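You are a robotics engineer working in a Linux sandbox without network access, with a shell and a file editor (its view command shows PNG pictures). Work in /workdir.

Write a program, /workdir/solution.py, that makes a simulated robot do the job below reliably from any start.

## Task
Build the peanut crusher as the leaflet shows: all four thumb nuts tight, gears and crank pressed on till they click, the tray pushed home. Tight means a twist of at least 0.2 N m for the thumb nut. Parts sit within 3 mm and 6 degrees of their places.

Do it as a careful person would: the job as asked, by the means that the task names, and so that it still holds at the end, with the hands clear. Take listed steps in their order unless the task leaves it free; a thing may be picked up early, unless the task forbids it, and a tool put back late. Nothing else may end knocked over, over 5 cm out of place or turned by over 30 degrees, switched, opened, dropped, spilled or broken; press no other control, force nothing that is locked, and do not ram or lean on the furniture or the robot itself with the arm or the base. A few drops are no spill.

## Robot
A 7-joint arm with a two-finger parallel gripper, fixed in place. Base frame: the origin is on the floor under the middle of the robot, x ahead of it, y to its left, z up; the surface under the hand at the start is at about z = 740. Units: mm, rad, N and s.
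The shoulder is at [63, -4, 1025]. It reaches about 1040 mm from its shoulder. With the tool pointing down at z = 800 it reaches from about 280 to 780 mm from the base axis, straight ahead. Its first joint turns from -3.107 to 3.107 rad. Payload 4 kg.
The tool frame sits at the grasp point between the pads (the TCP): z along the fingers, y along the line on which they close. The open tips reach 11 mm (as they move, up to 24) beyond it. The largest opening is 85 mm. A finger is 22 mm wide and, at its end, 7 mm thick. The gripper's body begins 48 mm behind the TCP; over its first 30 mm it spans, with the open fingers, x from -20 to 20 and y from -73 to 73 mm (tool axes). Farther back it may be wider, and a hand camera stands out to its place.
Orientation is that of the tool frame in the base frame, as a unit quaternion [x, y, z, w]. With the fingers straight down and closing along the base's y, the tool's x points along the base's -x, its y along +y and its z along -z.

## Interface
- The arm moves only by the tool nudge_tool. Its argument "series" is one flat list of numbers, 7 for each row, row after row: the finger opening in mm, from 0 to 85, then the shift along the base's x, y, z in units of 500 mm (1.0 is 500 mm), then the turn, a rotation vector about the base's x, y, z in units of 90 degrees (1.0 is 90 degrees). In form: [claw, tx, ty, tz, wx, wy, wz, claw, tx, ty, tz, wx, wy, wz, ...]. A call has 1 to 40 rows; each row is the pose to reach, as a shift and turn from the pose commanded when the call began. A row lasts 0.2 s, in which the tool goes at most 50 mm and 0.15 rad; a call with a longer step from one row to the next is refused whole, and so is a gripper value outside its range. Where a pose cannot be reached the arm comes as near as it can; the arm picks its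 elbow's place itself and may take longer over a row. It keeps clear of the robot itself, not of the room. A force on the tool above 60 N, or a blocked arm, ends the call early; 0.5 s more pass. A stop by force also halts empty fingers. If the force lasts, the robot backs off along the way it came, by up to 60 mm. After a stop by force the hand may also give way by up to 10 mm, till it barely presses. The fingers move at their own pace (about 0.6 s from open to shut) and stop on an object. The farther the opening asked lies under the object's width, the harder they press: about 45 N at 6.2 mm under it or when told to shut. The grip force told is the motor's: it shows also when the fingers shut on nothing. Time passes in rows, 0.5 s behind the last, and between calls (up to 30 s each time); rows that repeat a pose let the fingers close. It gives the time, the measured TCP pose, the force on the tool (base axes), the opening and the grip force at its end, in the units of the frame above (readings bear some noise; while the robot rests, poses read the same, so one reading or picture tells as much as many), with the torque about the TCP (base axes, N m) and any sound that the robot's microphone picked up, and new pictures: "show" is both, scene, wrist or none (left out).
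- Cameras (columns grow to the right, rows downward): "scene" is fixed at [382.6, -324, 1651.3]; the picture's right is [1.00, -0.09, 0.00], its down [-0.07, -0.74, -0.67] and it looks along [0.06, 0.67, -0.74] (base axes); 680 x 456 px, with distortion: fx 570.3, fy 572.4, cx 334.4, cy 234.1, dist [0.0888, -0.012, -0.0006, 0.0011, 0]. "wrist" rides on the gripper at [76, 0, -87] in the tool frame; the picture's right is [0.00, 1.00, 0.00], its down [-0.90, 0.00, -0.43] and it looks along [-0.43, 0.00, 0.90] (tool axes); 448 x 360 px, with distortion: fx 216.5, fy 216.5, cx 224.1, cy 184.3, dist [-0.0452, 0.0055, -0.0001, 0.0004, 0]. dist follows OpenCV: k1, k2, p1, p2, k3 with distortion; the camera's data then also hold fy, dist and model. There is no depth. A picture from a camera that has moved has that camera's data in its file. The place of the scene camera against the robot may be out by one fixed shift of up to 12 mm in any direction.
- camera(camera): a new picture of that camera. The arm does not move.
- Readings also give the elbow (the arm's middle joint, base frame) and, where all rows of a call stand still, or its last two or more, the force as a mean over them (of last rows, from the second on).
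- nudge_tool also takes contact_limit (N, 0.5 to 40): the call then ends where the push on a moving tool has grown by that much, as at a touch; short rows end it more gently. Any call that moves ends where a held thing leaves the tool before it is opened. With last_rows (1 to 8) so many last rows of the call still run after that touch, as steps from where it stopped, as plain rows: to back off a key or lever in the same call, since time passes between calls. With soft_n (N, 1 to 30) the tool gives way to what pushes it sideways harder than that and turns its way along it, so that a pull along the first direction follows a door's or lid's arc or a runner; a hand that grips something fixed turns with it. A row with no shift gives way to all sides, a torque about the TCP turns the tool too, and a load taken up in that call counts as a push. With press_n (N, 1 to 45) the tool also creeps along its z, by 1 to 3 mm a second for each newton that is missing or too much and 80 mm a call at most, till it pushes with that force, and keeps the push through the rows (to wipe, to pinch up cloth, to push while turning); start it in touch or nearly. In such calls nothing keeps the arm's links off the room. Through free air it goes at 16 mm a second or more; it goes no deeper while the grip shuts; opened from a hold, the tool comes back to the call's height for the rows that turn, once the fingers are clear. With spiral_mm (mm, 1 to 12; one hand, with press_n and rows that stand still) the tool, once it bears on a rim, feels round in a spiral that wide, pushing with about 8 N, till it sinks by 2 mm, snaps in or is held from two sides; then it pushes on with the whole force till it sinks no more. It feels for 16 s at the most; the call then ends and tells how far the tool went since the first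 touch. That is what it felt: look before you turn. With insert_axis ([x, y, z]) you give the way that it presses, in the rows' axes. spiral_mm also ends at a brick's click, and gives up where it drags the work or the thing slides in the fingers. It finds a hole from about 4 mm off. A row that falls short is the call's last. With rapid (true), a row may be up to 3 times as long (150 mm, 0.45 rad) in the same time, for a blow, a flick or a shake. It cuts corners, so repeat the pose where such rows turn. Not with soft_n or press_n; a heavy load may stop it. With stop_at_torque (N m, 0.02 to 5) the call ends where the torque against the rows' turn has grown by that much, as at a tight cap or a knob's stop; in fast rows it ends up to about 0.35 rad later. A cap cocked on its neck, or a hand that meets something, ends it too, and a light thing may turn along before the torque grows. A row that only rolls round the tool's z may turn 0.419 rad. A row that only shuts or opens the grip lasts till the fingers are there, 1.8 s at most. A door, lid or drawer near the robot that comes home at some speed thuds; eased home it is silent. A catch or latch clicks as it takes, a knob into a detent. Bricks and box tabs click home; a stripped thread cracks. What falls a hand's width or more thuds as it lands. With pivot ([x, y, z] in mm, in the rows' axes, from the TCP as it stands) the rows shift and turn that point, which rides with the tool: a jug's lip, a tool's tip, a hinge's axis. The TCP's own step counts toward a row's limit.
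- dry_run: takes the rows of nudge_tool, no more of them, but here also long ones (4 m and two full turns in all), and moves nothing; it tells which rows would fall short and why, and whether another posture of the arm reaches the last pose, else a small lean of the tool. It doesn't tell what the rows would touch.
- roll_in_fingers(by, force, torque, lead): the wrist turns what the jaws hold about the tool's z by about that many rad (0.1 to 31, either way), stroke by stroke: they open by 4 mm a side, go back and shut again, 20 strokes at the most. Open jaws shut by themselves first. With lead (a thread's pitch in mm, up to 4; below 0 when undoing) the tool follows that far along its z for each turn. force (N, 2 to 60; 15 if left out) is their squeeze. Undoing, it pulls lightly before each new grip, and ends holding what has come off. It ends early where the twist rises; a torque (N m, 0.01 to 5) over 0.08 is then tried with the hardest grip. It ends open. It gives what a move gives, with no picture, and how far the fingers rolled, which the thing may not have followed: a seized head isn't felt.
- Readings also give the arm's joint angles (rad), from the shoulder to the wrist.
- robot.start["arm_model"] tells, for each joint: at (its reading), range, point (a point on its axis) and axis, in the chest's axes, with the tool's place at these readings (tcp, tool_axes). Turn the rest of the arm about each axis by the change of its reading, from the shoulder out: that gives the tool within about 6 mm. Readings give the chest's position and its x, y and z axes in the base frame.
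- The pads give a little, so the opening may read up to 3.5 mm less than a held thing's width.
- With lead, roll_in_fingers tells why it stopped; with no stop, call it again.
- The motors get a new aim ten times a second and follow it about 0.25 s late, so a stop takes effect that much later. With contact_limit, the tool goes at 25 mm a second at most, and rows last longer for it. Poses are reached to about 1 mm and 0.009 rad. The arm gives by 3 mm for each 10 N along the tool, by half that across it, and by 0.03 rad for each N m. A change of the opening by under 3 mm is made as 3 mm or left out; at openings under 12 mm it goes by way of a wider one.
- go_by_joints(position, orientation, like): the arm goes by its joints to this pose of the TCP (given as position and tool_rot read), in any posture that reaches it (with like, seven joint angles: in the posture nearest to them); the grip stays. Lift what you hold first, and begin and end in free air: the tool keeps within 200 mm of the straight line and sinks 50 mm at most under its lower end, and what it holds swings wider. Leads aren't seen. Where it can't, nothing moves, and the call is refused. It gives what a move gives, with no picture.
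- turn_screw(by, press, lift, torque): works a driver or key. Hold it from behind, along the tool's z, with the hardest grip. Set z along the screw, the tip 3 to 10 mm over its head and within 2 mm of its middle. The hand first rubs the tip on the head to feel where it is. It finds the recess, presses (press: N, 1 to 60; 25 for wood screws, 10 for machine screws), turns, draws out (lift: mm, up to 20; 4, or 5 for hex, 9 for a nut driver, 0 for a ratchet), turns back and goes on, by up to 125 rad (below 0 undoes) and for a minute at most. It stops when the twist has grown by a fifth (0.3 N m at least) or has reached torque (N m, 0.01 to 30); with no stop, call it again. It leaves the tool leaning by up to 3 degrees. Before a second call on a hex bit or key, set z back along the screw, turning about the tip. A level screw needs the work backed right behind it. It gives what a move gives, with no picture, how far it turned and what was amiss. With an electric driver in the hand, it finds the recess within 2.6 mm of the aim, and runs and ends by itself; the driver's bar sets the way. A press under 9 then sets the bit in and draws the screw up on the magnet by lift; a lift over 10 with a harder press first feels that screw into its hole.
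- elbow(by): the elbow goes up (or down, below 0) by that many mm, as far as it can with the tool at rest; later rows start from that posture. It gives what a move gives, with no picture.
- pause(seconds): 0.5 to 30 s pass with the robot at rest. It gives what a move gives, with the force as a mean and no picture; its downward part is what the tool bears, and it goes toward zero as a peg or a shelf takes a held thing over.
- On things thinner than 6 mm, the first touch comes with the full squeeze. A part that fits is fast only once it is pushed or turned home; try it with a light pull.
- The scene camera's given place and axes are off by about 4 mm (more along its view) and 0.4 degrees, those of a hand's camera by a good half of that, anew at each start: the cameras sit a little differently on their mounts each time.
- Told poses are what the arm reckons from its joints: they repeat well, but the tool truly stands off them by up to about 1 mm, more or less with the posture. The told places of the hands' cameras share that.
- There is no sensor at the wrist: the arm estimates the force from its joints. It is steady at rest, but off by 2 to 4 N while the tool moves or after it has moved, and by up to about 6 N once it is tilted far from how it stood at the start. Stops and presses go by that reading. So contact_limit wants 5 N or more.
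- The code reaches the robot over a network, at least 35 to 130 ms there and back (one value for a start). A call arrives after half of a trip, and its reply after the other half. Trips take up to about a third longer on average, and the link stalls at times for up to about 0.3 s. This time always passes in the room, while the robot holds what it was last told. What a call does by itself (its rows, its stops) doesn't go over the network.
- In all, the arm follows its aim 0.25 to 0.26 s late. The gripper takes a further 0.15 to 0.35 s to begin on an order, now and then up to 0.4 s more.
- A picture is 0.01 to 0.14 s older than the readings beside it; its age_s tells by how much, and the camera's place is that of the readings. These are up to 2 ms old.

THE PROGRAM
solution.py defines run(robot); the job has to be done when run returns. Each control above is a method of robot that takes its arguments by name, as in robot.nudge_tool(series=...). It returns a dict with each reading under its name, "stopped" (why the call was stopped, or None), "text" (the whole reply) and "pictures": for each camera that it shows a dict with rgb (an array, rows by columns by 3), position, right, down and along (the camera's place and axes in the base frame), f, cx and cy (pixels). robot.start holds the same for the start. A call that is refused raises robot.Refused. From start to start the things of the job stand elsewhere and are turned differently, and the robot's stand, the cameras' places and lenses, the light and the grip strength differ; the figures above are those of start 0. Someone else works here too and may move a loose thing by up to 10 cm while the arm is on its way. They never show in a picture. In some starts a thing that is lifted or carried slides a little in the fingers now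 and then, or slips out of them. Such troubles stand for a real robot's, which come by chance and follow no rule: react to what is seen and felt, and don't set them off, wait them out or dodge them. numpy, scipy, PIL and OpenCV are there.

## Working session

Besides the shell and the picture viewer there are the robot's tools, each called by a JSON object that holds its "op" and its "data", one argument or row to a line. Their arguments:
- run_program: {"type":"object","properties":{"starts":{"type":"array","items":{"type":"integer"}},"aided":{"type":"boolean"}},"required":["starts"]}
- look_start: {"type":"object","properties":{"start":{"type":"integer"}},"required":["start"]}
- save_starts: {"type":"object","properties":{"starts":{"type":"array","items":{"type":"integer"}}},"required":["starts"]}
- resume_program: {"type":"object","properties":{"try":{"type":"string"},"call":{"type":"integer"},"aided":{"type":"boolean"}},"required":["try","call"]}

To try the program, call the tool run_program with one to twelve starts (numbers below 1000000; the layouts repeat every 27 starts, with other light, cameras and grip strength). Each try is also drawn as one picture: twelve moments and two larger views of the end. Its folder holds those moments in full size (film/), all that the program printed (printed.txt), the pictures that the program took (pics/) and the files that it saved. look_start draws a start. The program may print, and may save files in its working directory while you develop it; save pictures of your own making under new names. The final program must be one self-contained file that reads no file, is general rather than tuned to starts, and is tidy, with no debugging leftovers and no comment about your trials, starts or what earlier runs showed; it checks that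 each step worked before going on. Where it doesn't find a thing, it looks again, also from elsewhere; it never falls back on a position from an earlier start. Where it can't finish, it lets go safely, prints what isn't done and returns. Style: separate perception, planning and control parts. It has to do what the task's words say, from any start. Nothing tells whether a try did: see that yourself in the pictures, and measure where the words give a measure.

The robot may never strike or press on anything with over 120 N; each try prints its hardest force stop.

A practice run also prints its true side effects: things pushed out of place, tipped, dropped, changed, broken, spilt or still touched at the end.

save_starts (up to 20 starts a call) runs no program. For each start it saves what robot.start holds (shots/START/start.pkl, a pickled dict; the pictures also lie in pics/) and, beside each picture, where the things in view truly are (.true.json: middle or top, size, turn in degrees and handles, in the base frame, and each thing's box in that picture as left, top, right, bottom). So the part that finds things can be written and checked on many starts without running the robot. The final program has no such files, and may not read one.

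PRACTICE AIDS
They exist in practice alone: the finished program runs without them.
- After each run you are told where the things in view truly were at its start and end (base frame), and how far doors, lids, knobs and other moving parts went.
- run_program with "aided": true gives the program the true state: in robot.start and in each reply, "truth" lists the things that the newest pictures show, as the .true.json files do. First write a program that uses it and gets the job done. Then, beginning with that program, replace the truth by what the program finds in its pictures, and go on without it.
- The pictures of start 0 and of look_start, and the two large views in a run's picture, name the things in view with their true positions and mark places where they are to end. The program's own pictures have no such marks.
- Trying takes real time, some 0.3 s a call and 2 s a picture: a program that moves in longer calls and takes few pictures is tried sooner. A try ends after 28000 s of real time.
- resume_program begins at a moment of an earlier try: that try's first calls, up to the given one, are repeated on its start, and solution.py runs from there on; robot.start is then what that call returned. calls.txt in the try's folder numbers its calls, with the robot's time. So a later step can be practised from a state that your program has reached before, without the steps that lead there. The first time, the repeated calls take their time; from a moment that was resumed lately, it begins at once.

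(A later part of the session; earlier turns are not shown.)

View /tmp/v.png

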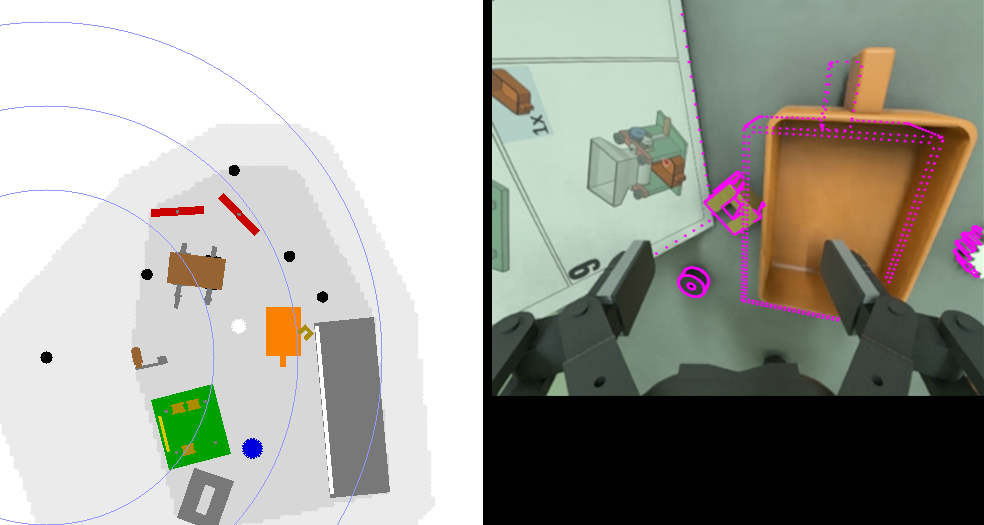

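```bash
cd /workdir; wc -l src/*; cat src/a_geometry.py src/b_kit.py
```

```text
  233 src/a_geometry.py
  298 src/b_kit.py
  218 src/c_view.py
  258 src/d_find.py
  424 src/e_plan.py
   88 src/f_arm.py
  432 src/g_build.py
 1951 total
"""Builds the peanut crusher: blocks, rollers, bars, nuts, gears, crank, hopper and tray.

Lengths are in mm, angles in rad; a pose is a 4 x 4 matrix. The file has five parts: geometry,
the kit's models, perception, planning and control.
"""
from dataclasses import dataclass, replace
from functools import cached_property, lru_cache
from itertools import chain, product

import cv2
import numpy as np
from numpy.linalg import inv, norm
from scipy.ndimage import distance_transform_edt, maximum_filter
from scipy.spatial import ConvexHull
from scipy.spatial.transform import Rotation

# ======================================================================================
# Geometry
# ======================================================================================

TABLE = 740.0
X, Y, Z = np.eye(3)
SAME = np.eye(4)
DEG = np.pi / 180


def unit(v):
    return np.asarray(v, float) / np.maximum(norm(v, axis=-1, keepdims=True), 1e-9)


def wrap(angle):
    return (angle + np.pi) % (2 * np.pi) - np.pi


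def heading(v):
    return np.arctan2(v[1], v[0])


def rigid(rotation=np.eye(3), position=(0, 0, 0)):
    pose = np.eye(4)
    pose[:3, :3], pose[:3, 3] = rotation, position
    return pose


def shift(v):
    return rigid(position=v)


def turn(vector, centre=np.zeros(3)):
    """The turn by a rotation vector about a point."""
    rotation = cv2.Rodrigues(np.asarray(vector, float))[0]
    return rigid(rotation, centre - rotation @ centre)


def turn_between(a, b):
    """The rotation vector that takes the axes of pose a to those of pose b."""
    return Rotation.from_matrix(b[:3, :3] @ a[:3, :3].T).as_rotvec()


def align(a, b, centre=np.zeros(3)):
    """The least turn that takes direction a to direction b."""
    axis = np.cross(a, b)
    square = axis if norm(axis) > 1e-6 else np.cross(a, Y if abs(a[0]) > 0.9 else X)
    return turn(unit(square) * np.arctan2(norm(axis), np.dot(a, b)), centre)


def facing(z, y, position):
    """The pose with these z and y axes."""
    z = unit(z)
    x = unit(np.cross(y, z))
    return rigid(np.column_stack([x, np.cross(z, x), z]), position)


def blend(a, b, share):
    pose = turn(turn_between(a, b) * share) @ a
    pose[:3, 3] = a[:3, 3] + (b[:3, 3] - a[:3, 3]) * share
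    return pose


def apply(pose, points):
    return np.asarray(points) @ pose[:3, :3].T + pose[:3, 3]


def near(a, b, distance, angle):
    return norm(a[:3, 3] - b[:3, 3]) < distance and norm(turn_between(a, b)) < angle


def level(pose):
    """The pose as it would be if it stood flat on the table."""
    return shift((*pose[:2, 3], TABLE)) @ turn(Z * heading(pose[:, 0]))


def spins(axis, count):
    return [turn(axis * 2 * np.pi * k / count) for k in range(count)]


def grid(radius, step):
    """Level offsets that fill a disc."""
    line = np.arange(-int(radius / step), int(radius / step) + 1) * step
    offsets = np.array([(x, y, 0.0) for x in line for y in line])
    return offsets[norm(offsets, axis=1) <= radius + 1e-6]


@dataclass
class Solid:
    """A convex piece: its corners, its straight or round edges, and a cylinder's barrel."""
    corners: np.ndarray
    colour: str = ''
    lines: tuple = ()
    rings: tuple = ()
    barrel: tuple = None

    def placed(self, pose):
        """The solid in another pose, which has to take the axis of a round one to X, Y or Z."""
        rings = [(apply(pose, centre), abs(pose[:3, :3] @ axis).round(), radius) for centre, axis, radius in self.rings]
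        barrel = self.barrel and (*apply(pose, self.barrel[:2]), self.barrel[2])
        return Solid(apply(pose, self.corners), self.colour, [apply(pose, line) for line in self.lines], rings, barrel)


def taper(low, high, z, colour=''):
    """The solid between two level rectangles (x0, x1, y0, y1) at the heights z."""
    corners = np.array([(r[i], r[j], h) for r, h in zip((low, high), z)
                        for j in (2, 3) for i in (0, 1)], float)
    lines = [(corners[k], corners[k + bit]) for k in range(8) for bit in (1, 2, 4) if not k & bit]
    return Solid(corners, colour, lines)


def box(x, y, z, colour=''):
    return taper((*x, *y), (*x, *y), z, colour)


def ring(centre, axis, radius, count):
    """Points on a circle about one of the axes X, Y, Z, and the circle's direction at each."""
    u, v = np.roll(axis, 1), np.roll(axis, 2)
    angles = np.arange(count)[:, None] * 2 * np.pi / count
    outward = np.cos(angles) * u + np.sin(angles) * v
    return np.asarray(centre) + radius * outward, np.cross(axis, outward)


def cylinder(axis, radius, span, colour='', through=(0, 0, 0), sharp=True):
    ends = [np.asarray(through) + axis * s for s in span]
    corners = np.vstack([ring(end, axis, radius, 16)[0] for end in ends])
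    rings = [(end, axis, radius) for end in ends] if sharp else ()
    return Solid(corners, colour, (), rings, (*ends, radius))


class Shape:
    """A union of convex solids; holes are given as rings (centre, axis, radius)."""

    def __init__(self, solids, holes=(), step=2.0):
        self.solids, self.holes, self.step = solids, holes, step
        self.hulls = [ConvexHull(solid.corners) for solid in solids]
        planes = [np.unique(hull.equations.round(5), axis=0) for hull in self.hulls]
        self.planes = np.vstack(planes)
        self.firsts = np.cumsum([0] + [len(p) for p in planes[:-1]])
        self.corners = np.vstack([solid.corners for solid in solids])
        self.centre, self.half = (self.corners.min(0) + self.corners.max(0)) / 2, np.ptp(self.corners, axis=0) / 2
        self.radius = norm(self.corners - self.centre, axis=1).max()

    def distance(self, points):
        """How far points lie outside; somewhat too little near corners."""
        heights = points @ self.planes[:, :3].T + self.planes[:, 3]
        return np.maximum.reduceat(heights, self.firsts, axis=1).min(axis=1)

    def boxes(self, points, margin):
        """Which points lie in the shape's bounding box, widened by the margin."""
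        return (abs(points - self.centre) < self.half + margin).all(axis=-1)

    def hides(self, points, eye):
        """Which points the shape hides from the eye."""
        sight = eye - points
        nearest = np.clip(((self.centre - points) * sight).sum(1) / (sight ** 2).sum(1), 0, 1)
        hidden = norm(points + nearest[:, None] * sight - self.centre, axis=1) < self.radius
        if hidden.any():
            slopes = sight[hidden] @ self.planes[:, :3].T + 1e-9
            crossings = -(points[hidden] @ self.planes[:, :3].T + self.planes[:, 3] + 0.1) / slopes
            enter = np.maximum.reduceat(np.where(slopes < 0, crossings, 0), self.firsts, axis=1)
            leave = np.minimum.reduceat(np.where(slopes > 0, crossings, 1), self.firsts, axis=1)
            hidden[hidden] = (enter < leave).any(axis=1)
        return hidden

    @cached_property
    def skin(self):
        """Points all over the surface, and the colour at each."""
        spacing, points, colours = 2 * self.step, [], []
        for solid, hull in zip(self.solids, self.hulls):
            patches = [solid.corners]
            for triangle in solid.corners[hull.simplices]:
                n = int(np.ptp(triangle, axis=0).max() / spacing * 1.5) + 1
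                i, j = np.tril_indices(n + 1)
                patches.append(np.column_stack([n - i, i - j, j]) @ triangle / n)
            patch = np.vstack(patches)
            kept = np.unique(np.round(patch / spacing), axis=0, return_index=True)[1]
            points.append(patch[np.union1d(kept, range(len(solid.corners)))])
            colours += [solid.colour] * len(points[-1])
        return np.vstack(points), np.array(colours)

    @cached_property
    def creases(self):
        """Points on the sharp edges, and the edges' directions there."""
        def circle(centre, axis, radius):
            return ring(centre, axis, radius, max(8, int(2 * np.pi * radius / self.step)))

        pieces = [circle(*r) for solid in self.solids for r in solid.rings]
        for a, b in (line for solid in self.solids for line in solid.lines):
            n = max(1, int(norm(b - a) / self.step))
            shares = (np.arange(n)[:, None] + 0.5) / n
            pieces.append((a + shares * (b - a), np.tile(unit(b - a), (n, 1))))
        points, along = (np.vstack(part) for part in zip(*pieces))
        u = unit(np.cross(along, (0.3, 0.5, 0.8)))
        v = np.cross(along, u)
        buried = np.mean([self.distance(points + 0.4 * (np.cos(a) * u + np.sin(a) * v)) < 0
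                          for a in np.arange(36) * 10 * DEG], axis=0)
        sharp = (abs(buried - 0.5) > 0.06) & (buried < 0.9)
        once = np.unique(points[sharp].round(1), axis=0, return_index=True)[1]
        pieces = [(points[sharp][once], along[sharp][once])] + [circle(*h) for h in self.holes]
        return tuple(np.vstack(part) for part in zip(*pieces))

    def outline(self, eye):
        """The sharp edges and the flanks of the round pieces that show from the eye."""
        pieces = [self.creases]
        for a, b, radius in (solid.barrel for solid in self.solids if solid.barrel):
            axis, n = unit(b - a), max(1, int(norm(b - a) / self.step))
            toward = eye - a - axis * np.dot(eye - a, axis)
            lean = min(radius / max(norm(toward), 1e-6), 1.0)
            middle = a + (np.arange(n)[:, None] + 0.5) / n * (b - a) + radius * lean * unit(toward)
            aside = radius * np.sqrt(1 - lean ** 2) * np.cross(axis, unit(toward))
            pieces += [(middle + side * aside, np.tile(axis, (n, 1))) for side in (1, -1)]
        points, along = (np.vstack(part) for part in zip(*pieces))
        shown = ~self.hides(points, eye)
        return points[shown], along[shown]


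# ======================================================================================
# The hand and the kit
# ======================================================================================
# The frame's axes: x toward the gears, y toward the yellow stop, z up from the table.

SIDES = (1, -1)
QUARTERS = list(product(SIDES, SIDES))
WALL_X, STUD_Y, SHAFT_Y, SHAFT_Z = 50.5, 48.0, 18.7, 101.0


def span(side, near, far):
    return side * near, side * far


def tip_reach(opening):
    """How far the fingertips stand beyond the TCP."""
    return np.sqrt(57.5 ** 2 - (opening / 2 - 5.5) ** 2) - 33


WRIST = Shape([cylinder(Z, 39, (-250, -85)), cylinder(Z, 47, (-350, -250)),
               box((-55, -32), (-20, 20), (-120, -83)), box((62, 98), (-15, 15), (-145, -84)),
               box((38, 78), (-48, 48), (-168, -145))], step=6)


@lru_cache(None)
def hand_shape(opening):
    """The gripper in the tool's axes; the camera and the arm's end behind it are WRIST."""
    tip, gap = tip_reach(opening), opening / 2
    solids = [box((-20, 20), (-38, 38), (-100, -48))]
    for s in SIDES:
        solids += [box((-11, 11), span(s, gap, gap + 6.7), (tip - 37.5, tip)),
                   taper((-8, 8, *span(s, gap, gap + 14)), (-8, 8, *span(s, gap, gap + 10)),
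                         (tip - 20, tip - 5)),
                   box((-9, 9), span(s, gap, gap + 15), (tip - 42, tip - 20)),
                   box((-14, 14), span(s, gap, gap + 28), (tip - 55, tip - 40)),
                   taper((-20, 20, *span(s, 6, 62 + gap / 4)), (-20, 20, *span(s, gap, gap + 30)),
                         (-90, tip - 48))]
    return Shape(solids, step=3)


def frame_shape():
    solids = [box((-85, 85), (-75, 75), (0, 12), 'green'),
              box((-43, 43), (62.7, 68.5), (12, 60), 'yellow')]
    for s in SIDES:
        wall = span(s, 43.5, 57.5)
        solids += [box(wall, (-62.5, 62.5), (12, 88), 'green')]
        solids += [box(wall, y, (88, 111.3), 'green') for y in ((-62.5, -31.4), (-6, 6), (31.4, 62.5))]
    solids += [cylinder(Z, 3, (111.3, 131), through=(s * WALL_X, t * STUD_Y, 0)) for s, t in QUARTERS]
    return Shape(solids, step=4)


def block_shape():
    solids = [box((-10.5, 10.5), (-12.15, 12.15), (0, 8), 'brass')]
    for s in SIDES:
        cheek = (-10.5, 10.5, *span(s, 5.55, 12.15))
        solids += [taper(cheek, cheek, (8, 20.4), 'brass'),
                   taper(cheek, (-10.5, 10.5, *span(s, 7.5, 12.15)), (20.4, 24), 'brass')]
    solids += [box(span(s, 7.7, 10.5), span(t, 12.15, 15), (0, 24), 'brass') for s, t in QUARTERS]
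    return Shape(solids, step=1.5)


def roller_shape(colour, crank_end):
    solids = [cylinder(X, 17.5, (-38, 38), colour), cylinder(X, 5, (-61, -38)),
              cylinder(X, 5, (38, 62.5)), cylinder(X, 8, (62.5, 65)), cylinder(X, 5, (65, 77))]
    return Shape(solids + [cylinder(X, 3.9, (77, 94))] * crank_end)


def bar_shape():
    holes = [((0, s * STUD_Y, z), Z, 3.75) for s in SIDES for z in (0, 12)]
    return Shape([box((-8, 8), (-62, 62), (0, 12), 'red'), cylinder(Z, 3, (12, 21.5))], holes)


def nut_shape():
    solids = [cylinder(Z, 12.3, (5, 15), 'black'), cylinder(Z, 7, (0, 5), 'black')]
    return Shape(solids, [((0, 0, z), Z, 3.35) for z in (0, 15)], step=1.2)


def gear_shape(teeth, root, colour):
    tooth = taper((-6, 6, -1.9, 1.9), (-6, 6, -0.8, 0.8), (root - 0.4, root + 2.9), colour)
    solids = [tooth.placed(spin @ turn(Y * np.pi / 2)) for spin in spins(Z, teeth)]
    bore = [((0, 0, z), Z, 5.3) for z in (-6, 6)]
    return Shape([cylinder(Z, root, (-6, 6), colour)] + solids, bore, step=1.4)


def crank_shape():
    solids = [cylinder(X, 10, (0, 16)), box((0, 5), (6, 66), (-8, 8)),
              cylinder(X, 9.5, (14, 47), 'wood', (0, 57, 0), sharp=False),
              cylinder(X, 6, (5, 52), 'wood', (0, 57, 0), sharp=False)]
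    return Shape(solids, [((x, 0, 0), X, 4.2) for x in (0, 16)], step=1.5)


def walls(low, high, z, thickness, colour=''):
    """Four walls between two rectangles, each given by its outer half sizes."""
    def long_wall(s, a, b):
        return (-a, a, *span(s, b - thickness, b))

    def short_wall(s, a, b):
        return (*span(s, a - thickness, a), -b, b)

    return [taper(wall(s, *low), wall(s, *high), z, colour)
            for s in SIDES for wall in (long_wall, short_wall)]


def hopper_shape():
    throat, rim = (38.7, 17.2), (62.2, 48.2)
    solids = walls(throat, throat, (0, 14), 3.2) + walls(throat, rim, (14, 61.4), 3.2)
    solids += walls(rim, rim, (61.4, 81), 3.2) + [box(span(s, 38.7, 61), (-12, 12), (0, 4)) for s in SIDES]
    return Shape(solids, step=3)


def tray_shape():
    solids = [box((-41, 41), (-57.5, 57.5), (0, 2.5), 'orange'),
              box((-5.75, 5.75), (-84, -57.5), (20, 36), 'orange')]
    return Shape(solids + walls((41, 57.5), (41, 57.5), (0, 40), 2.3, 'orange'), step=3)


LEAFLET = Shape([taper((-208, 208, 0, 140), (-208, 208, 124, 140), (0, 279)),
                 Solid(taper((-200, 200, 1, 3), (-200, 200, 6, 8), (4, 15)).corners, 'white')], step=8)
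ROLLER_REST = Shape([box((-36, 36), (-65, 65), (0, 12), 'wood')], step=4)
ON_REST = TABLE + 7.5


@dataclass(eq=False)
class Pinch:
    """A place to grip, in the part's axes: its middle, the line of closing and the width."""
    centre: tuple
    axis: np.ndarray
    width: float
    depth: float = 10    # how far the fingertips may go past the middle

    def holds(self, approach, depth, leans=(0,)):
        """Holds whose fingers point along approach, leaning about the line of closing."""
        for lean, side in product(np.multiply(leans, DEG), SIDES):
            z = turn(self.axis * lean)[:3, :3] @ approach
            aside = np.clip(8 * lean, -6, 6)
            beyond = (depth - (11 - abs(aside)) * abs(np.sin(lean))) / np.cos(lean) - tip_reach(self.width)
            position = self.centre + z * beyond + np.cross(self.axis, z) * aside
            yield Hold(facing(z, side * self.axis, position), self.width)


@dataclass(eq=False)
class Hold:
    """The tool's pose in the part's axes, and the width between the pads."""
    tool: np.ndarray
    width: float


@dataclass(eq=False)
class Kind:
    name: str
    shape: Shape
    colour: str         # by which it is noticed, if it has one
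    ups: list           # its own directions that can point up at rest; first, as it is laid out
    twins: list         # turns about its origin that leave it the same
    pinches: list       # where it can be gripped to move it about
    holds: list = ()    # the holds in which it can be fitted, the best first
    seats: list = ()    # its places, in the frame's axes
    rolls: list = ()    # further turns that it may have at its place
    way_in: np.ndarray = None    # the last stretch to its place, in the frame's axes
    depth: float = 0    # the part of that stretch in which it is guided
    axle: np.ndarray = None    # the axis about which it may spin at its place
    good_ups: int = 1   # how many of the ups it can be fitted from


def round_pinches(axis, centre, width, depth=10):
    across = np.roll(axis, 1)
    return [Pinch(centre, spin[:3, :3] @ across, width, depth) for spin in spins(axis, 24)[:12]]


def roller_kind(name, colour, y):
    pinches = round_pinches(X, (2, 0, 0), 35)
    holds = [*pinches[0].holds(-Z, 7), *pinches[0].holds(-Z, 4.5)]
    return Kind(name, roller_shape(colour, y < 0), colour, [Z], spins(X, 36), pinches, holds,
                [shift((0, y, SHAFT_Z))], way_in=-30 * Z, depth=16)


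def gear_kind(name, teeth, root, colour, y, depth):
    pinches = round_pinches(Z, (0, 0, 0), 2 * root + 0.5)
    twins = [spin @ flip for spin in spins(Z, teeth) for flip in spins(X, 2)]
    return Kind(name, gear_shape(teeth, root, colour), colour, [Z, X], twins, pinches,
                list(pinches[0].holds(-Z, 4))[:1], [shift((72.5, y, SHAFT_Z)) @ turn(Y * np.pi / 2)],
                way_in=-(depth + 14) * X, depth=depth, axle=Z)


HALF_TURNS = spins(Z, 2)
FRAME = Kind('frame', frame_shape(), 'green', [Z], [SAME],
             [Pinch((s * WALL_X, 0, 92), X, 14) for s in SIDES])
BLOCK = Kind('bearing block', block_shape(), 'brass', [Z, Y, X, -Z], HALF_TURNS,
             [Pinch((0, 0, 12), X, 21), Pinch((0, 0, 12), Y, 30), Pinch((0, 0, 12), Z, 24)],
             list(Pinch((0, 0, 12), X, 21).holds(-Z, 8, (0, 15, -15))),
             [shift((s * WALL_X, t * SHAFT_Y, 88)) for s, t in QUARTERS], way_in=-35 * Z, depth=23.3)
SILVER = roller_kind('long silver roller', '', -SHAFT_Y)
BLACK = roller_kind('short black roller', 'black', SHAFT_Y)
BAR = Kind('clamp bar', bar_shape(), 'red', [Z, X], HALF_TURNS,
           [Pinch((0, y, 6), X, 16) for y in (0, 25, -25)] + [Pinch((0, y, 6), Z, 12) for y in (16, -16)]
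           + round_pinches(Z, (0, 0, 17), 6, depth=4),
           list(Pinch((0, 0, 8), X, 16).holds(-Z, 2.2)),
           [shift((s * WALL_X, 0, 112)) for s in SIDES], way_in=-31 * Z, depth=19)
NUT = Kind('thumb nut', nut_shape(), 'black', [Z, -Z, X], spins(Z, 24), round_pinches(Z, (0, 0, 10), 24.4),
           list(Pinch((0, 0, 10), X, 24.4).holds(-Z, 6))[:1],
           [shift((s * WALL_X, t * STUD_Y, 124)) for s, t in QUARTERS], way_in=-19 * Z, depth=7)
WHITE = gear_kind('small white gear', 15, 13.9, 'white', -SHAFT_Y, 27.5)
BLUE = gear_kind('large blue gear', 22, 21.0, 'blue', SHAFT_Y, 10.5)
CRANK = Kind('crank', crank_shape(), 'wood', [Z, -Z, X], [SAME],
             [Pinch((19, 0, 0), Y, 20), Pinch((2.5, 30, 0), X, 5), Pinch((28, 57, 0), Y, 19)],
             [hold for z in (Z, -Z) for hold in Pinch((19, 0, 0), Y, 20).holds(z, 6)],
             [shift((80, -SHAFT_Y, SHAFT_Z))], spins(X, 24), way_in=-28 * X, depth=14, axle=X, good_ups=2)
HOPPER = Kind('hopper', hopper_shape(), '', [Z, unit((0, 61.4, -36)), Y, X, -Z], HALF_TURNS,
              [Pinch((x, s * 46.6, 73), Y, 3.2) for s in SIDES for x in (0, 30, -30)]
              + [Pinch((s * 60.6, y, 73), X, 3.2) for s in SIDES for y in (0, 22, -22)],
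              list(Pinch((0, 46.6, 73), Y, 3.2).holds(-Z, 8, (0, 15, -15))),
              [shift((0, 0, 124))], way_in=-28 * Z, depth=9.5)
TRAY = Kind('catch tray', tray_shape(), 'orange', [Z, X, -Z], [SAME],
            [Pinch((0, -73, 28), X, 11.5), Pinch((0, 56.3, 28), Y, 2.3)]
            + [Pinch((s * 39.8, y, 28), X, 2.3) for s in SIDES for y in (0, 30, -30)],
            list(Pinch((0, -75, 28), X, 11.5).holds(-Z, 10, (25, 35, 45))),
            [shift((0, 5.2, 12))], way_in=145 * Y - 8 * Z, depth=125)
STEPS = [BLOCK, BLACK, SILVER, BAR, NUT, WHITE, BLUE, CRANK, HOPPER, TRAY]
ROLLERS, PRESSED = (BLACK, SILVER), (WHITE, BLUE, CRANK)


@dataclass(eq=False)
class Thing:
    """Something on the table; once it has a seat, it is part of the crusher."""
    shape: Shape
    pose: np.ndarray
    kind: Kind = None
    seat: np.ndarray = None

    @property
    def centre(self):
        return apply(self.pose, self.shape.centre)

    @property
    def skin(self):
        return apply(self.pose, self.shape.skin[0])

    @property
    def loose(self):
        return self.kind in STEPS and self.seat is None


class Bench:
    """What stands where on the table."""

    def __init__(self, centre):
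        self.centre, self.things, self.frame = centre, [], None
        self.top = self.fence = None

    def others(self, *things):
        return [thing for thing in self.things if thing not in things]

    def of_kind(self, kind):
        return [thing for thing in self.things if thing.kind is kind]

    def at_seat(self, kind, seat):
        return next((part for part in self.of_kind(kind) if not part.loose and near(part.seat, seat, 1, 4)), None)

    @property
    def crusher(self):
        """The shape of the frame with what is fitted to it."""
        fitted = [solid.placed(thing.seat) for thing in self.things if thing.seat is not None
                  for solid in thing.shape.solids]
        return Shape(FRAME.shape.solids + fitted, step=3)

    def place_frame(self, pose):
        self.frame.pose = pose
        for thing in self.things:
            if thing.seat is not None:
                thing.pose = pose @ thing.seat

    def mark_out(self):
        """Takes the area round all things as table top; it, and the floor before it, are free of walls."""
        corners = np.vstack([apply(thing.pose, thing.shape.corners)[:, :2] for thing in self.things])
        self.top = ConvexHull(corners).equations
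        beside = apply(turn(-75 * DEG * Z), 550 * unit(self.centre * (1, 1, 0)))[:2]
        self.fence = ConvexHull(np.vstack([corners, (0, 0), beside])).equations - (0, 0, 100)

    def floor(self, kind, spot):
        """How high a part's lowest point lies at a spot: on the table, the frame's base or the rollers' rest."""
        for thing in self.things:
            if thing.shape in (FRAME.shape, ROLLER_REST):
                if thing.shape.distance(apply(inv(thing.pose), [(*spot[:2], TABLE + 6)]))[0] < 0:
                    return ON_REST if thing.shape is ROLLER_REST and kind in ROLLERS else TABLE + 12
        return TABLE


def within(outline, points):
    return (points[..., :2] @ outline[:, :2].T + outline[:, 2]).max(axis=-1) < 0


def resting(shape, turned, spot, floor=TABLE):
    """The pose in which the shape, turned so, lies on the floor with its middle over the spot."""
    rotation = turned[:3, :3]
    middle, lowest = rotation @ shape.centre, (shape.corners @ rotation[2]).min()
    return rigid(rotation, (spot[0] - middle[0], spot[1] - middle[1], floor - lowest))
```

```bash
cd /workdir; cat src/c_view.py
```

```text
# ======================================================================================
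# Perception
# ======================================================================================

LIKELY, SURE = 0.3, 0.42    # qualities of a match
EDGE_BINS = 12
STILL = np.zeros((1, 3))
FLAT = (30, 30, 0.3, 0.002, 0.002, 1)    # how freely a thing on the table shifts and turns
LOOSE = (30, 30, 30, 1, 1, 1)
HUES = {'red': (1, 10, 0.35), 'orange': (17, 10, 0.5), 'wood': (22, 10, 0.25), 'brass': (41, 13, 0.25),
        'yellow': (46, 14, 0.4), 'green': (140, 25, 0.25), 'blue': (222, 20, 0.25)}    # hue, leeway, saturation


def camera_pose(picture):
    axes = np.column_stack([picture[name] for name in ('right', 'down', 'along')])
    return rigid(Rotation.from_matrix(axes).as_matrix(), picture['position'])


class Lens:
    """What is learnt of the wrist camera: the error of its told place, and how it sees grey."""
    mount, grey = SAME, np.ones(3, np.float32)


class View:
    """A picture of the wrist camera, with the hand that shows in it."""

    def __init__(self, picture, tool, opening, lens):
        self.rgb = np.asarray(picture['rgb'], np.float32)[..., :3]
        self.told, self.lens = camera_pose(picture), lens
        self.hand = Thing(hand_shape(round(opening)), tool)
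        self.focus = np.array([picture['f'], picture.get('fy', picture['f'])], float)
        self.middle = np.array([picture['cx'], picture['cy']], float)
        self.bend = np.array(picture.get('dist', np.zeros(5)), float)
        self.size = np.array(self.rgb.shape[1::-1])

    @property
    def pose(self):
        return self.told @ self.lens.mount

    @property
    def eye(self):
        return self.pose[:3, 3]

    def project(self, points):
        """Pixels of points; those behind the camera or far aside fall outside the picture."""
        pose = self.pose
        local = (points - pose[:3, 3]) @ pose[:3, :3]
        depth = np.maximum(local[..., 2], 1e-3)
        x, y = np.clip(local[..., 0] / depth, -1.7, 1.7), np.clip(local[..., 1] / depth, -1.7, 1.7)
        k1, k2, p1, p2, k3 = self.bend
        r = x * x + y * y
        scale = 1 + r * (k1 + r * (k2 + r * k3))
        bent = (x * scale + 2 * p1 * x * y + p2 * (r + 2 * x * x),
                y * scale + 2 * p2 * x * y + p1 * (r + 2 * y * y))
        return np.stack(bent, axis=-1) * self.focus + self.middle

    def project_shifted(self, points, offsets):
        """Pixels of the points for each of many small shifts."""
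        pixels = self.project(points)
        return pixels + np.tensordot(offsets, [self.project(points + axis) - pixels for axis in (X, Y, Z)], 1)

    def inside(self, pixels, border=3):
        return ((pixels > border) & (pixels < self.size - 1 - border)).all(axis=-1)

    def shows(self, points, screens=()):
        """Which points are in the picture and not behind the hand or one of the screens."""
        shown = self.inside(self.project(points))
        for thing in [*screens, self.hand]:
            local = inv(thing.pose)
            shown[shown] = ~thing.shape.hides(apply(local, points[shown]), apply(local, self.eye))
        return shown

    def scale(self, point):
        """The size of a pixel at a point."""
        return norm(point - self.eye) / self.focus[0]

    def cells(self, pixels):
        """The rows and columns of pixels."""
        cells = np.clip(np.round(pixels).astype(int), 0, self.size - 1)
        return cells[..., 1], cells[..., 0]

    @cached_property
    def colours(self):
        """For each colour's name, how well each pixel has it (0 to 1)."""
        def above(value, low, high):
            return np.clip((value - low) / (high - low), 0, 1)

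        balanced = (cv2.GaussianBlur(self.rgb, (0, 0), 0.6) + 4) / self.lens.grey
        hue, saturation, value = cv2.split(cv2.cvtColor(balanced, cv2.COLOR_RGB2HSV))
        masks = {name: above(-abs((hue - middle + 180) % 360 - 180), -leeway - 2, -leeway + 2)
                 * above(saturation, least - 0.07, least + 0.07) for name, (middle, leeway, least) in HUES.items()}
        shrink = np.clip((self.eye[2] - TABLE) / self.focus[0] / 5, 0.12, 1)
        small = cv2.resize(np.clip(value * 0.7, 0, 255).astype(np.uint8), None, fx=shrink, fy=shrink,
                           interpolation=cv2.INTER_AREA)
        shade = value * 0.7 / np.maximum(cv2.resize(cv2.medianBlur(small, 21), tuple(self.size)), 1)
        plain = above(-saturation, -0.4, -0.25)
        return dict(masks, black=plain * above(-shade, -0.92, -0.75), white=plain * above(shade, 1.15, 1.4))

    @cached_property
    def slopes(self):
        """The gradient of the colour channel that changes most at each pixel."""
        smooth = cv2.GaussianBlur(self.rgb, (0, 0), 0.7)
        dx, dy = (cv2.Sobel(smooth, cv2.CV_32F, *order) / 8 for order in ((1, 0), (0, 1)))
        best = (dx ** 2 + dy ** 2).argmax(axis=2)[..., None]
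        return tuple(np.take_along_axis(d, best, axis=2)[..., 0] for d in (dx, dy))

    @cached_property
    def grain(self):
        return max(float(np.percentile(np.hypot(*self.slopes), 35)), 0.4)

    @cached_property
    def edge_nearness(self):
        """For each direction, how near each pixel is to an edge that runs that way (0 to 1)."""
        dx, dy = self.slopes
        gain = 10 / self.grain
        edges = cv2.Canny((dx * gain).astype(np.int16), (dy * gain).astype(np.int16), 22, 40,
                          L2gradient=True) > 0
        angle, maps = np.arctan2(dy, dx), []
        for k in range(EDGE_BINS):
            fitting = edges & (abs(wrap(2 * (angle - k * np.pi / EDGE_BINS))) < 44 * DEG)
            away = cv2.distanceTransform((~fitting).astype(np.uint8), cv2.DIST_L2, 3)
            maps.append(np.exp(-0.5 * (np.minimum(away, 9) / 1.2) ** 2))
        return np.array(maps)

    def edges_of(self, shape, pose, screens):
        """The shape's edges that show: points, pixels, normals in the picture, and weights."""
        points, along = shape.outline(apply(inv(pose), self.eye))
        points, along = apply(pose, points), along @ pose[:3, :3].T
        shown = self.shows(points, screens)
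        points, along = points[shown], along[shown]
        pixels = self.project(points)
        run = (self.project(points + along * 0.1) - pixels) * 10 * shape.step
        return points, pixels, unit(run[:, ::-1] * (-1, 1)), np.minimum(norm(run, axis=1), 3)

    def nearness(self, pixels, normals):
        bins = np.round(np.arctan2(normals[:, 1], normals[:, 0]) * EDGE_BINS / np.pi).astype(int)
        return self.edge_nearness[(bins % EDGE_BINS, *self.cells(pixels))]

    def edge_offsets(self, pixels, normals, reach):
        """How far along each normal the most likely edge lies, and how strong it is."""
        steps = np.arange(-reach - 1, reach + 1.01, 0.25)
        line = pixels[:, None] + steps[:, None] * normals[:, None]
        aside = (normals[:, ::-1] * (-1, 1))[:, None]
        profile = sum(cv2.remap(self.rgb, (line + k * aside).astype(np.float32), None, cv2.INTER_CUBIC)
                      for k in (-1, 0, 1)) / 3
        rise = norm(profile[:, 4:] - profile[:, :-4], axis=2)
        before, here, after, steps = rise[:, :-2], rise[:, 1:-1], rise[:, 2:], steps[3:-3]
        peaks = np.where((here >= before) & (here > after), here, 0)
        best = np.arange(len(pixels)), (peaks * np.exp(-0.5 * (steps / (0.6 * reach)) ** 2)).argmax(axis=1)
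        bend = np.minimum(before[best] - 2 * here[best] + after[best], -1e-6)
        return steps[best[1]] + np.clip((before[best] - after[best]) / bend, -2, 2) / 8, peaks[best]

    def pulls(self, shape, pose, screens, reach, axes):
        """Normal equations for the small motion, in the given axes, that lays the shape on its edges."""
        points, pixels, normals, weights = self.edges_of(shape, pose, screens)
        if len(points) < 5:
            return np.zeros((6, 6)), np.zeros(6)
        offsets, strength = self.edge_offsets(pixels, normals, reach)
        weights = weights / max(weights.sum(), 120) * 600
        weights *= np.clip(strength / (5 * self.grain) - 0.6, 0, 1) / (1 + (offsets / (0.3 * reach)) ** 2) ** 2
        rates = np.column_stack([((self.project(points + 0.1 * axis) - pixels) * normals).sum(axis=1) * 10
                                 for axis in axes[:3, :3].T])
        rows = np.hstack([rates, np.cross(apply(inv(axes), points), rates)])
        return rows.T @ (rows * weights[:, None]), rows.T @ (weights * offsets)


def motion(step):
    return shift(step[:3]) @ turn(step[3:])


def fit(views, shape, pose, screens=(), spread=FLAT, axes=SAME, reaches=(3, 2.5, 2, 1.5, 1.5)):
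    """The pose near the given one that fits the pictures' edges; spread is how far it may be off."""
    stiffness, total = np.diag(1 / np.square(spread)), np.zeros(6)
    for reach in reaches:
        here = rigid(axes[:3, :3], apply(pose, shape.centre))
        matrices, vectors = zip(*[view.pulls(shape, pose, screens, reach, here) for view in views])
        step = np.linalg.solve(sum(matrices) + stiffness, sum(vectors) - stiffness @ total)
        pose, total = here @ motion(step) @ inv(here) @ pose, total + step
    return pose


def edge_match(views, shape, pose, screens, offsets=STILL):
    """The share of the shape's outline that lies on edges, for each shift of the pose."""
    found, length = np.zeros(len(offsets)), 6 + 0.6 * shape.radius
    for view in views:
        points, _, normals, weights = view.edges_of(shape, pose, screens)
        every = 1 + len(points) * len(offsets) // 100000
        pixels = view.project_shifted(points[::every], offsets)
        found += view.nearness(pixels, normals[::every]) @ weights[::every] * every
        length += weights[::every].sum() * every
    return found / length


def colour_match(views, shape, pose, screens, offsets=STILL):
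    """The share of the shape's coloured surface that shows in its colour; each colour counts alike."""
    points, colours = shape.skin
    shares = []
    for colour in sorted(set(colours) - {''}):
        patch, found, count = points[colours == colour], np.ones(len(offsets)), 3
        patch = patch[::1 + len(patch) // min(600, 100000 // len(offsets))]
        for view in views:
            front = apply(pose, patch[~shape.hides(patch, apply(inv(pose), view.eye))])
            pixels = view.project_shifted(front[view.shows(front, screens)], offsets)
            found, count = found + view.colours[colour][view.cells(pixels)].sum(axis=1), count + pixels.shape[1]
        shares.append(found / count)
    return np.mean(shares, axis=0) if shares else np.ones(len(offsets))


def matches(views, shape, pose, screens, offsets):
    """How well the pictures bear out the shape (0 to 1), for each shift of the pose."""
    colour = colour_match(views, shape, pose, screens, offsets)
    return edge_match(views, shape, pose, screens, offsets) * np.minimum(colour / 0.7, 1)


def match(views, shape, pose, screens):
    return matches(views, shape, pose, screens, STILL)[0]
```

```bash
cd /workdir; cat src/d_find.py
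```

```text
def best_first(found):
    return sorted(found, key=lambda pair: -pair[0])


def best_views(views, point, screens, count):
    """The views that show a place best: unhidden, and from near."""
    around = point + grid(24, 12)
    ranked = best_first((view.shows(around, screens).mean() ** 2 / view.scale(point), view) for view in views)
    return [view for worth, view in ranked[:count] if worth > 0.3 * ranked[0][0] > 0]


def attitudes(shape, ups, step):
    """The different ways in which the shape can lie with one of these directions up."""
    for up in ups:
        period = next(angle for angle in (step, np.pi, 2 * np.pi)
                      if shape.distance(apply(turn(up * angle, shape.centre), shape.corners)).max() < 0.5)
        yield from (turn(Z * yaw) @ align(up, Z) for yaw in np.arange(0, period - 0.01, step))


def right_way_round(views, shape, pose, screens):
    """The pose or its half turn, with its match. Where both match alike, the edges that differ decide."""
    def distinct(pose, rival):
        found, length = 0, 5
        for view in views:
            points, pixels, normals, weights = view.edges_of(shape, pose, screens)
            weights = weights * (abs(shape.distance(apply(inv(rival), points))) > 2)
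            found, length = found + view.nearness(pixels, normals) @ weights, length + weights.sum()
        return found / length

    poses = pose, fit(views, shape, turn(Z * np.pi, pose[:3, 3]) @ pose, screens)
    qualities = [match(views, shape, pose, screens) for pose in poses]
    lead = qualities[1] - qualities[0]
    if abs(lead) < 0.1:
        lead = distinct(*poses[::-1]) - distinct(*poses) - 0.02
    return qualities[int(lead > 0)], poses[int(lead > 0)]


def locate(views, shape, spot, leeway, screens, ups=(Z,), floor=TABLE):
    """How well the shape fits at best, lying within leeway of the spot, and its pose there."""
    spot = np.array([*spot[:2], floor + 10])
    views = best_views(views, spot, screens, 3)
    if not views:
        return 0, SAME
    pixel = views[0].scale(spot)
    offsets, guesses = grid(leeway, max(1.5 * pixel, leeway / 22)), []
    for turned in attitudes(shape, ups, np.clip(4 * pixel / shape.radius, 4 * DEG, 15 * DEG)):
        pose = resting(shape, turned, spot, floor)
        scores = matches(views[:2], shape, pose, screens, offsets)
        guesses.append((scores.max(), shift(offsets[scores.argmax()]) @ pose))
    poses = [fit(views, shape, pose, screens) for _, pose in best_first(guesses)[:6]]
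    return right_way_round(views, shape, max(poses, key=lambda pose: match(views, shape, pose, screens)), screens)


class PlanView:
    """Pictures laid out on a level plane, to search the whole table."""
    CELL = 4.0

    def __init__(self, views, centre, half_size, height, screens=()):
        line = np.arange(-half_size, half_size, self.CELL)
        self.points = np.stack(np.broadcast_arrays(centre[0] + line, centre[1] + line[:, None], height), axis=-1)
        self.sights = []
        for view in views:
            shown = view.shows(self.points.reshape(-1, 3), screens).reshape(len(line), -1)
            self.sights.append((view, shown, view.project(self.points[shown])))

    def mean(self, measure):
        """The mean over the views of measure(view, points, pixels)."""
        total, count = np.zeros((2, *self.points.shape[:2]), np.float32)
        for view, shown, pixels in self.sights:
            total[shown] += measure(view, self.points[shown], pixels)
            count += shown
        return total / (count + 0.3)

    def peaks(self, values, apart, count):
        size = 2 * int(apart / self.CELL) + 1
        tops = np.argwhere((values >= cv2.dilate(values, np.ones((size, size)))) & (values > 0.3 * values.max()))
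        return [tuple(top) for top in tops[np.argsort(-values[tuple(tops.T)])[:count]]]

    def mask(self, colour):
        return self.mean(lambda view, _, pixels: view.colours[colour][view.cells(pixels)])

    def patches(self, colour, size, count):
        """The middles of the patches of a colour that are about this wide."""
        mask = self.mask(colour)
        inner, outer = (cv2.GaussianBlur(mask, (0, 0), share * size / self.CELL) for share in (0.3, 0.7))
        return [self.points[top] for top in self.peaks(inner - outer, size / 2, count)]

    def outlines(self, corners, count, weight=1):
        """The poses at which a level line through these corners lies on edges."""
        def nearness(way):
            def measure(view, points, pixels):
                return view.nearness(pixels, (view.project(points + way) - pixels)[:, ::-1] * (-1, 1))
            return self.mean(measure)

        edges = [weight * nearness(spin[:3, 0]) for spin in spins(Z, 2 * EDGE_BINS)[:EDGE_BINS]]
        radius, turns, sums = int(norm(corners, axis=1).max() / self.CELL) + 2, spins(Z, 144)[:72], []
        for spin in turns:
            ends, total = apply(spin, corners), 0
            for a, b in zip(ends, ends[1:]):
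                stroke = np.zeros((2 * radius + 1,) * 2, np.float32)
                cv2.line(stroke, *(np.round(end[:2] / self.CELL + radius).astype(int) for end in (a, b)), 1.0)
                edge = edges[round(heading(b - a) * EDGE_BINS / np.pi) % EDGE_BINS]
                total = total + cv2.filter2D(edge, -1, stroke / stroke.sum(), borderType=cv2.BORDER_CONSTANT)
            sums.append(total)
        best = np.argmax(sums, axis=0)
        return [shift(self.points[top] * (1, 1, 0)) @ turns[best[top]]
                for top in self.peaks(np.max(sums, axis=0), 12, count)]


def learn_grey(views, centre):
    """Takes the table round the centre as grey."""
    points = centre + grid(300, 10)
    colours = np.vstack([view.rgb[view.cells(view.project(points[view.shows(points)]))] for view in views]) + 4
    views[0].lens.grey = np.median(colours / colours.mean(axis=1, keepdims=True), axis=0).astype(np.float32)


def learn_mount(views, frame):
    """Corrects the camera's place on the hand, and the frame's pose, so that all views agree; tells if they do."""
    lens, total = views[0].lens, np.zeros(12)
    poses = [locate([view], frame.shape, frame.centre, 22, ())[1] for view in views]
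    poses = [fit([view], frame.shape, pose, (), (30, 30, 6, 0.01, 0.01, 1)) for view, pose in zip(views, poses)]
    rates = np.vstack([np.hstack([np.eye(3, 2), -view.pose[:3, :3]]) for view in views])
    start = np.linalg.lstsq(rates, np.concatenate([pose[:3, 3] - TABLE * Z for pose in poses]), rcond=None)[0]
    frame.pose, lens.mount = level(rigid(poses[0][:3, :3], (*start[:2], 0))), lens.mount @ shift(start[2:])
    stiffness = np.diag(1 / np.square((30, 30, 0.5, 0.002, 0.002, 1, 5, 5, 5, 0.01, 0.01, 0.01)))
    for reach in (5, 4, 4, 3, 3, 3, 2, 2, 2, 2, 1.5, 1.5, 1.5, 1.5):
        matrix, vector = stiffness.copy(), -stiffness @ total
        for view in views:
            seen = inv(view.pose) @ frame.pose
            link = np.hstack([np.kron(np.eye(2), seen[:3, :3]), -np.eye(6)])
            link[:3, 3:6] = np.cross(seen[:3, 3], seen[:3, :3].T).T
            a, b = view.pulls(frame.shape, frame.pose, (), reach, view.pose)
            matrix, vector = matrix + link.T @ a @ link, vector + link.T @ b
        step = np.linalg.solve(matrix, vector)
        frame.pose, lens.mount, total = frame.pose @ motion(step[:6]), lens.mount @ motion(step[6:]), total + step
    return min(match([view], frame.shape, frame.pose, ()) for view in views) > SURE


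def find_leaflet(views, bench):
    """The leaflet's stand, by its lower edge."""
    plan, found = PlanView(views, bench.centre, 650, TABLE + 2, bench.things), []
    for line in plan.outlines([(-208, 0, 0), (208, 0, 0)], 20, maximum_filter(plan.mask('white'), 7)):
        pose = max((shift(TABLE * Z) @ line @ spin for spin in HALF_TURNS), key=lambda pose: pose[:3, 1] @ pose[:3, 3])
        slides = np.outer(np.arange(-60, 61, 3), pose[:3, 0])
        pose = shift(slides[edge_match(views, LEAFLET, pose, bench.things, slides).argmax()]) @ pose
        pose = fit(views, LEAFLET, pose, bench.things, reaches=(8, 6, 4, 3, 2))
        found.append((match(views, LEAFLET, pose, bench.things), pose))
    return [Thing(LEAFLET, pose) for quality, pose in best_first(found)[:1] if quality > LIKELY]


def likely_spots(views, bench, kind, plan):
    """Places where the pictures hint at a part of this kind."""
    if kind is HOPPER:
        rim = [(s * 61, t * 47, 0) for s, t in ((1, 1), (1, -1), (-1, -1), (-1, 1), (1, 1))]
        plan = PlanView(views, bench.centre, 650, TABLE + 81, bench.things)
        return [pose[:3, 3] for pose in plan.outlines(rim, 4)]
    if kind is SILVER:
        return [apply(black.pose, (8, side * 71, 0)) for black in bench.of_kind(BLACK) for side in SIDES]
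    points, colours = kind.shape.skin
    sizes = np.sort(np.ptp(points[colours == kind.colour], axis=0))
    return plan.patches(kind.colour, np.sqrt(sizes[1] * sizes[2]), len(kind.seats) + 6)


def find_parts(views, bench, kind, count, last_seen=None):
    """Up to count more parts of a kind. One that was last seen somewhere may lie any way up."""
    shape, lost = kind.shape, last_seen is not None
    spots = likely_spots(views, bench, kind, PlanView(views, bench.centre, 650, TABLE + 12, bench.things))
    if lost:
        spots += [] if kind.colour else list(last_seen + grid(140, 70))
        spots = [spot for spot in spots if within(bench.top - (0, 0, 200), spot)]
    found = []
    for spot in spots:
        floor = ON_REST if kind in ROLLERS and not lost else bench.floor(kind, spot)
        found.append(locate(views, shape, spot, 8 + 0.5 * shape.radius, bench.things,
                            kind.ups if lost else kind.ups[:1], floor))
    parts = []
    for quality, pose in best_first(found):
        part = Thing(shape, pose, kind)
        rivals = [other for other in bench.things + parts
                  if not lost or other.shape not in (FRAME.shape, ROLLER_REST)]
        inside = [other.shape.boxes(apply(inv(other.pose), part.skin), 0).mean() for other in rivals]
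        if quality > (SURE if kind.colour else LIKELY) and max(inside, default=0) < 0.25:
            parts.append(part)
    return parts[:count]


def take_stock(views, bench):
    """Puts on the bench whatever the views show that it lacks; tells whether nothing is missing then."""
    if not any(thing.shape is LEAFLET for thing in bench.things):
        bench.things += find_leaflet(views, bench)
    for kind in (TRAY, BLACK, SILVER, HOPPER, BAR, BLUE, CRANK, WHITE, BLOCK, NUT):
        missing = len(kind.seats) - len(bench.of_kind(kind))
        found = find_parts(views, bench, kind, missing) if missing else []
        bench.things += found
        if kind is SILVER and found:
            black = bench.of_kind(BLACK)[0].pose
            bench.things.append(Thing(ROLLER_REST, shift((found[0].pose - black)[:3, 3] / 2 - 25 * Z) @ black))
    return all(len(bench.of_kind(kind)) == len(kind.seats) for kind in STEPS)


def sight(view, thing, screens, leeway):
    """The pose of a thing that lies as before and within leeway of its place, or None."""
    shape, floor = thing.shape, apply(thing.pose, thing.shape.corners)[:, 2].min()
    kept = fit([view], shape, thing.pose, screens, reaches=(6, 5, 4, 3, 2, 2, 1.5, 1.5))
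    kept, found = (right_way_round([view], shape, kept, screens),
                   locate([view], shape, thing.centre, leeway, screens, [thing.pose[2, :3]], floor))
    quality, pose = kept if kept[0] > found[0] - 0.03 else found
    return pose if quality > LIKELY else None


def track_frame(view, bench, screens):
    """The frame's pose if it stands near where it stood, or None."""
    shape, offsets = bench.crusher, grid(24, 2)

    def fitted(pose):
        pose = fit([view], shape, pose, screens, (8, 8, 0.5, 0.002, 0.002, 0.1), reaches=(6, 5, 4, 3, 3, 2, 2, 1.5, 1.5))
        return edge_match([view], shape, pose, screens)[0], pose

    found = [fitted(level(bench.frame.pose))]
    if found[0][0] < 0.56:
        for yaw in np.arange(-12, 13, 2) * DEG:
            pose = level(bench.frame.pose) @ turn(Z * yaw)
            found.append(fitted(shift(offsets[edge_match([view], shape, pose, screens, offsets).argmax()]) @ pose))
    quality, pose = best_first(found)[0]
    return pose if quality > SURE else None


def track_grip(view, shape, grip):
    """The pose of a held part in the tool's axes, or None; it can only slide and turn between the pads."""
    tool, found = view.hand.pose, []
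    slides = np.array([(x, 0, z) for x in range(-9, 10) for z in range(-6, 10)], float)
    for angle in np.arange(-20, 21, 4) * DEG:
        pose = tool @ turn(Y * angle, 12 * Z) @ grip
        offsets = slides @ tool[:3, :3].T
        scores = edge_match([view], shape, pose, (), offsets) - 0.008 * norm(slides, axis=1) - 0.3 * abs(angle)
        found.append((scores.max(), shift(offsets[scores.argmax()]) @ pose))
    poses = [fit([view], shape, pose, (), (2, 0.3, 1, 0.01, 0.1, 0.005), tool)
             for pose in [tool @ grip] + [pose for _, pose in best_first(found)[:2]]]
    quality, pose = best_first((edge_match([view], shape, pose, ())[0] + 0.04 * (pose is poses[0]), pose)
                               for pose in poses)[0]
    return inv(tool) @ pose if quality > LIKELY else None


def nearest_seat(part, frame, seat):
    """The seat, turned as the part is where that is free."""
    seats = [seat @ roll for roll in part.kind.rolls or [SAME]]
    return min(seats, key=lambda seat: norm(turn_between(frame @ seat, part.pose)))


def seat_in_view(view, part, frame, screens):
    """The part's seat, spun about its axle as the view shows it; None if the part does not show there."""
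    seats = [part.seat] if part.kind.axle is None else [part.seat @ spin for spin in spins(part.kind.axle, 90)]
    seat = max(seats, key=lambda seat: edge_match([view], part.shape, frame @ seat, screens)[0])
    pose = fit([view], part.shape, frame @ seat, screens, (1.5, 1.5, 1.5, 0.03, 0.03, 0.03))
    seen = edge_match([view], part.shape, pose, screens)[0] > LIKELY and near(pose, frame @ seat, 5, 0.14)
    return seat if seen else None
```

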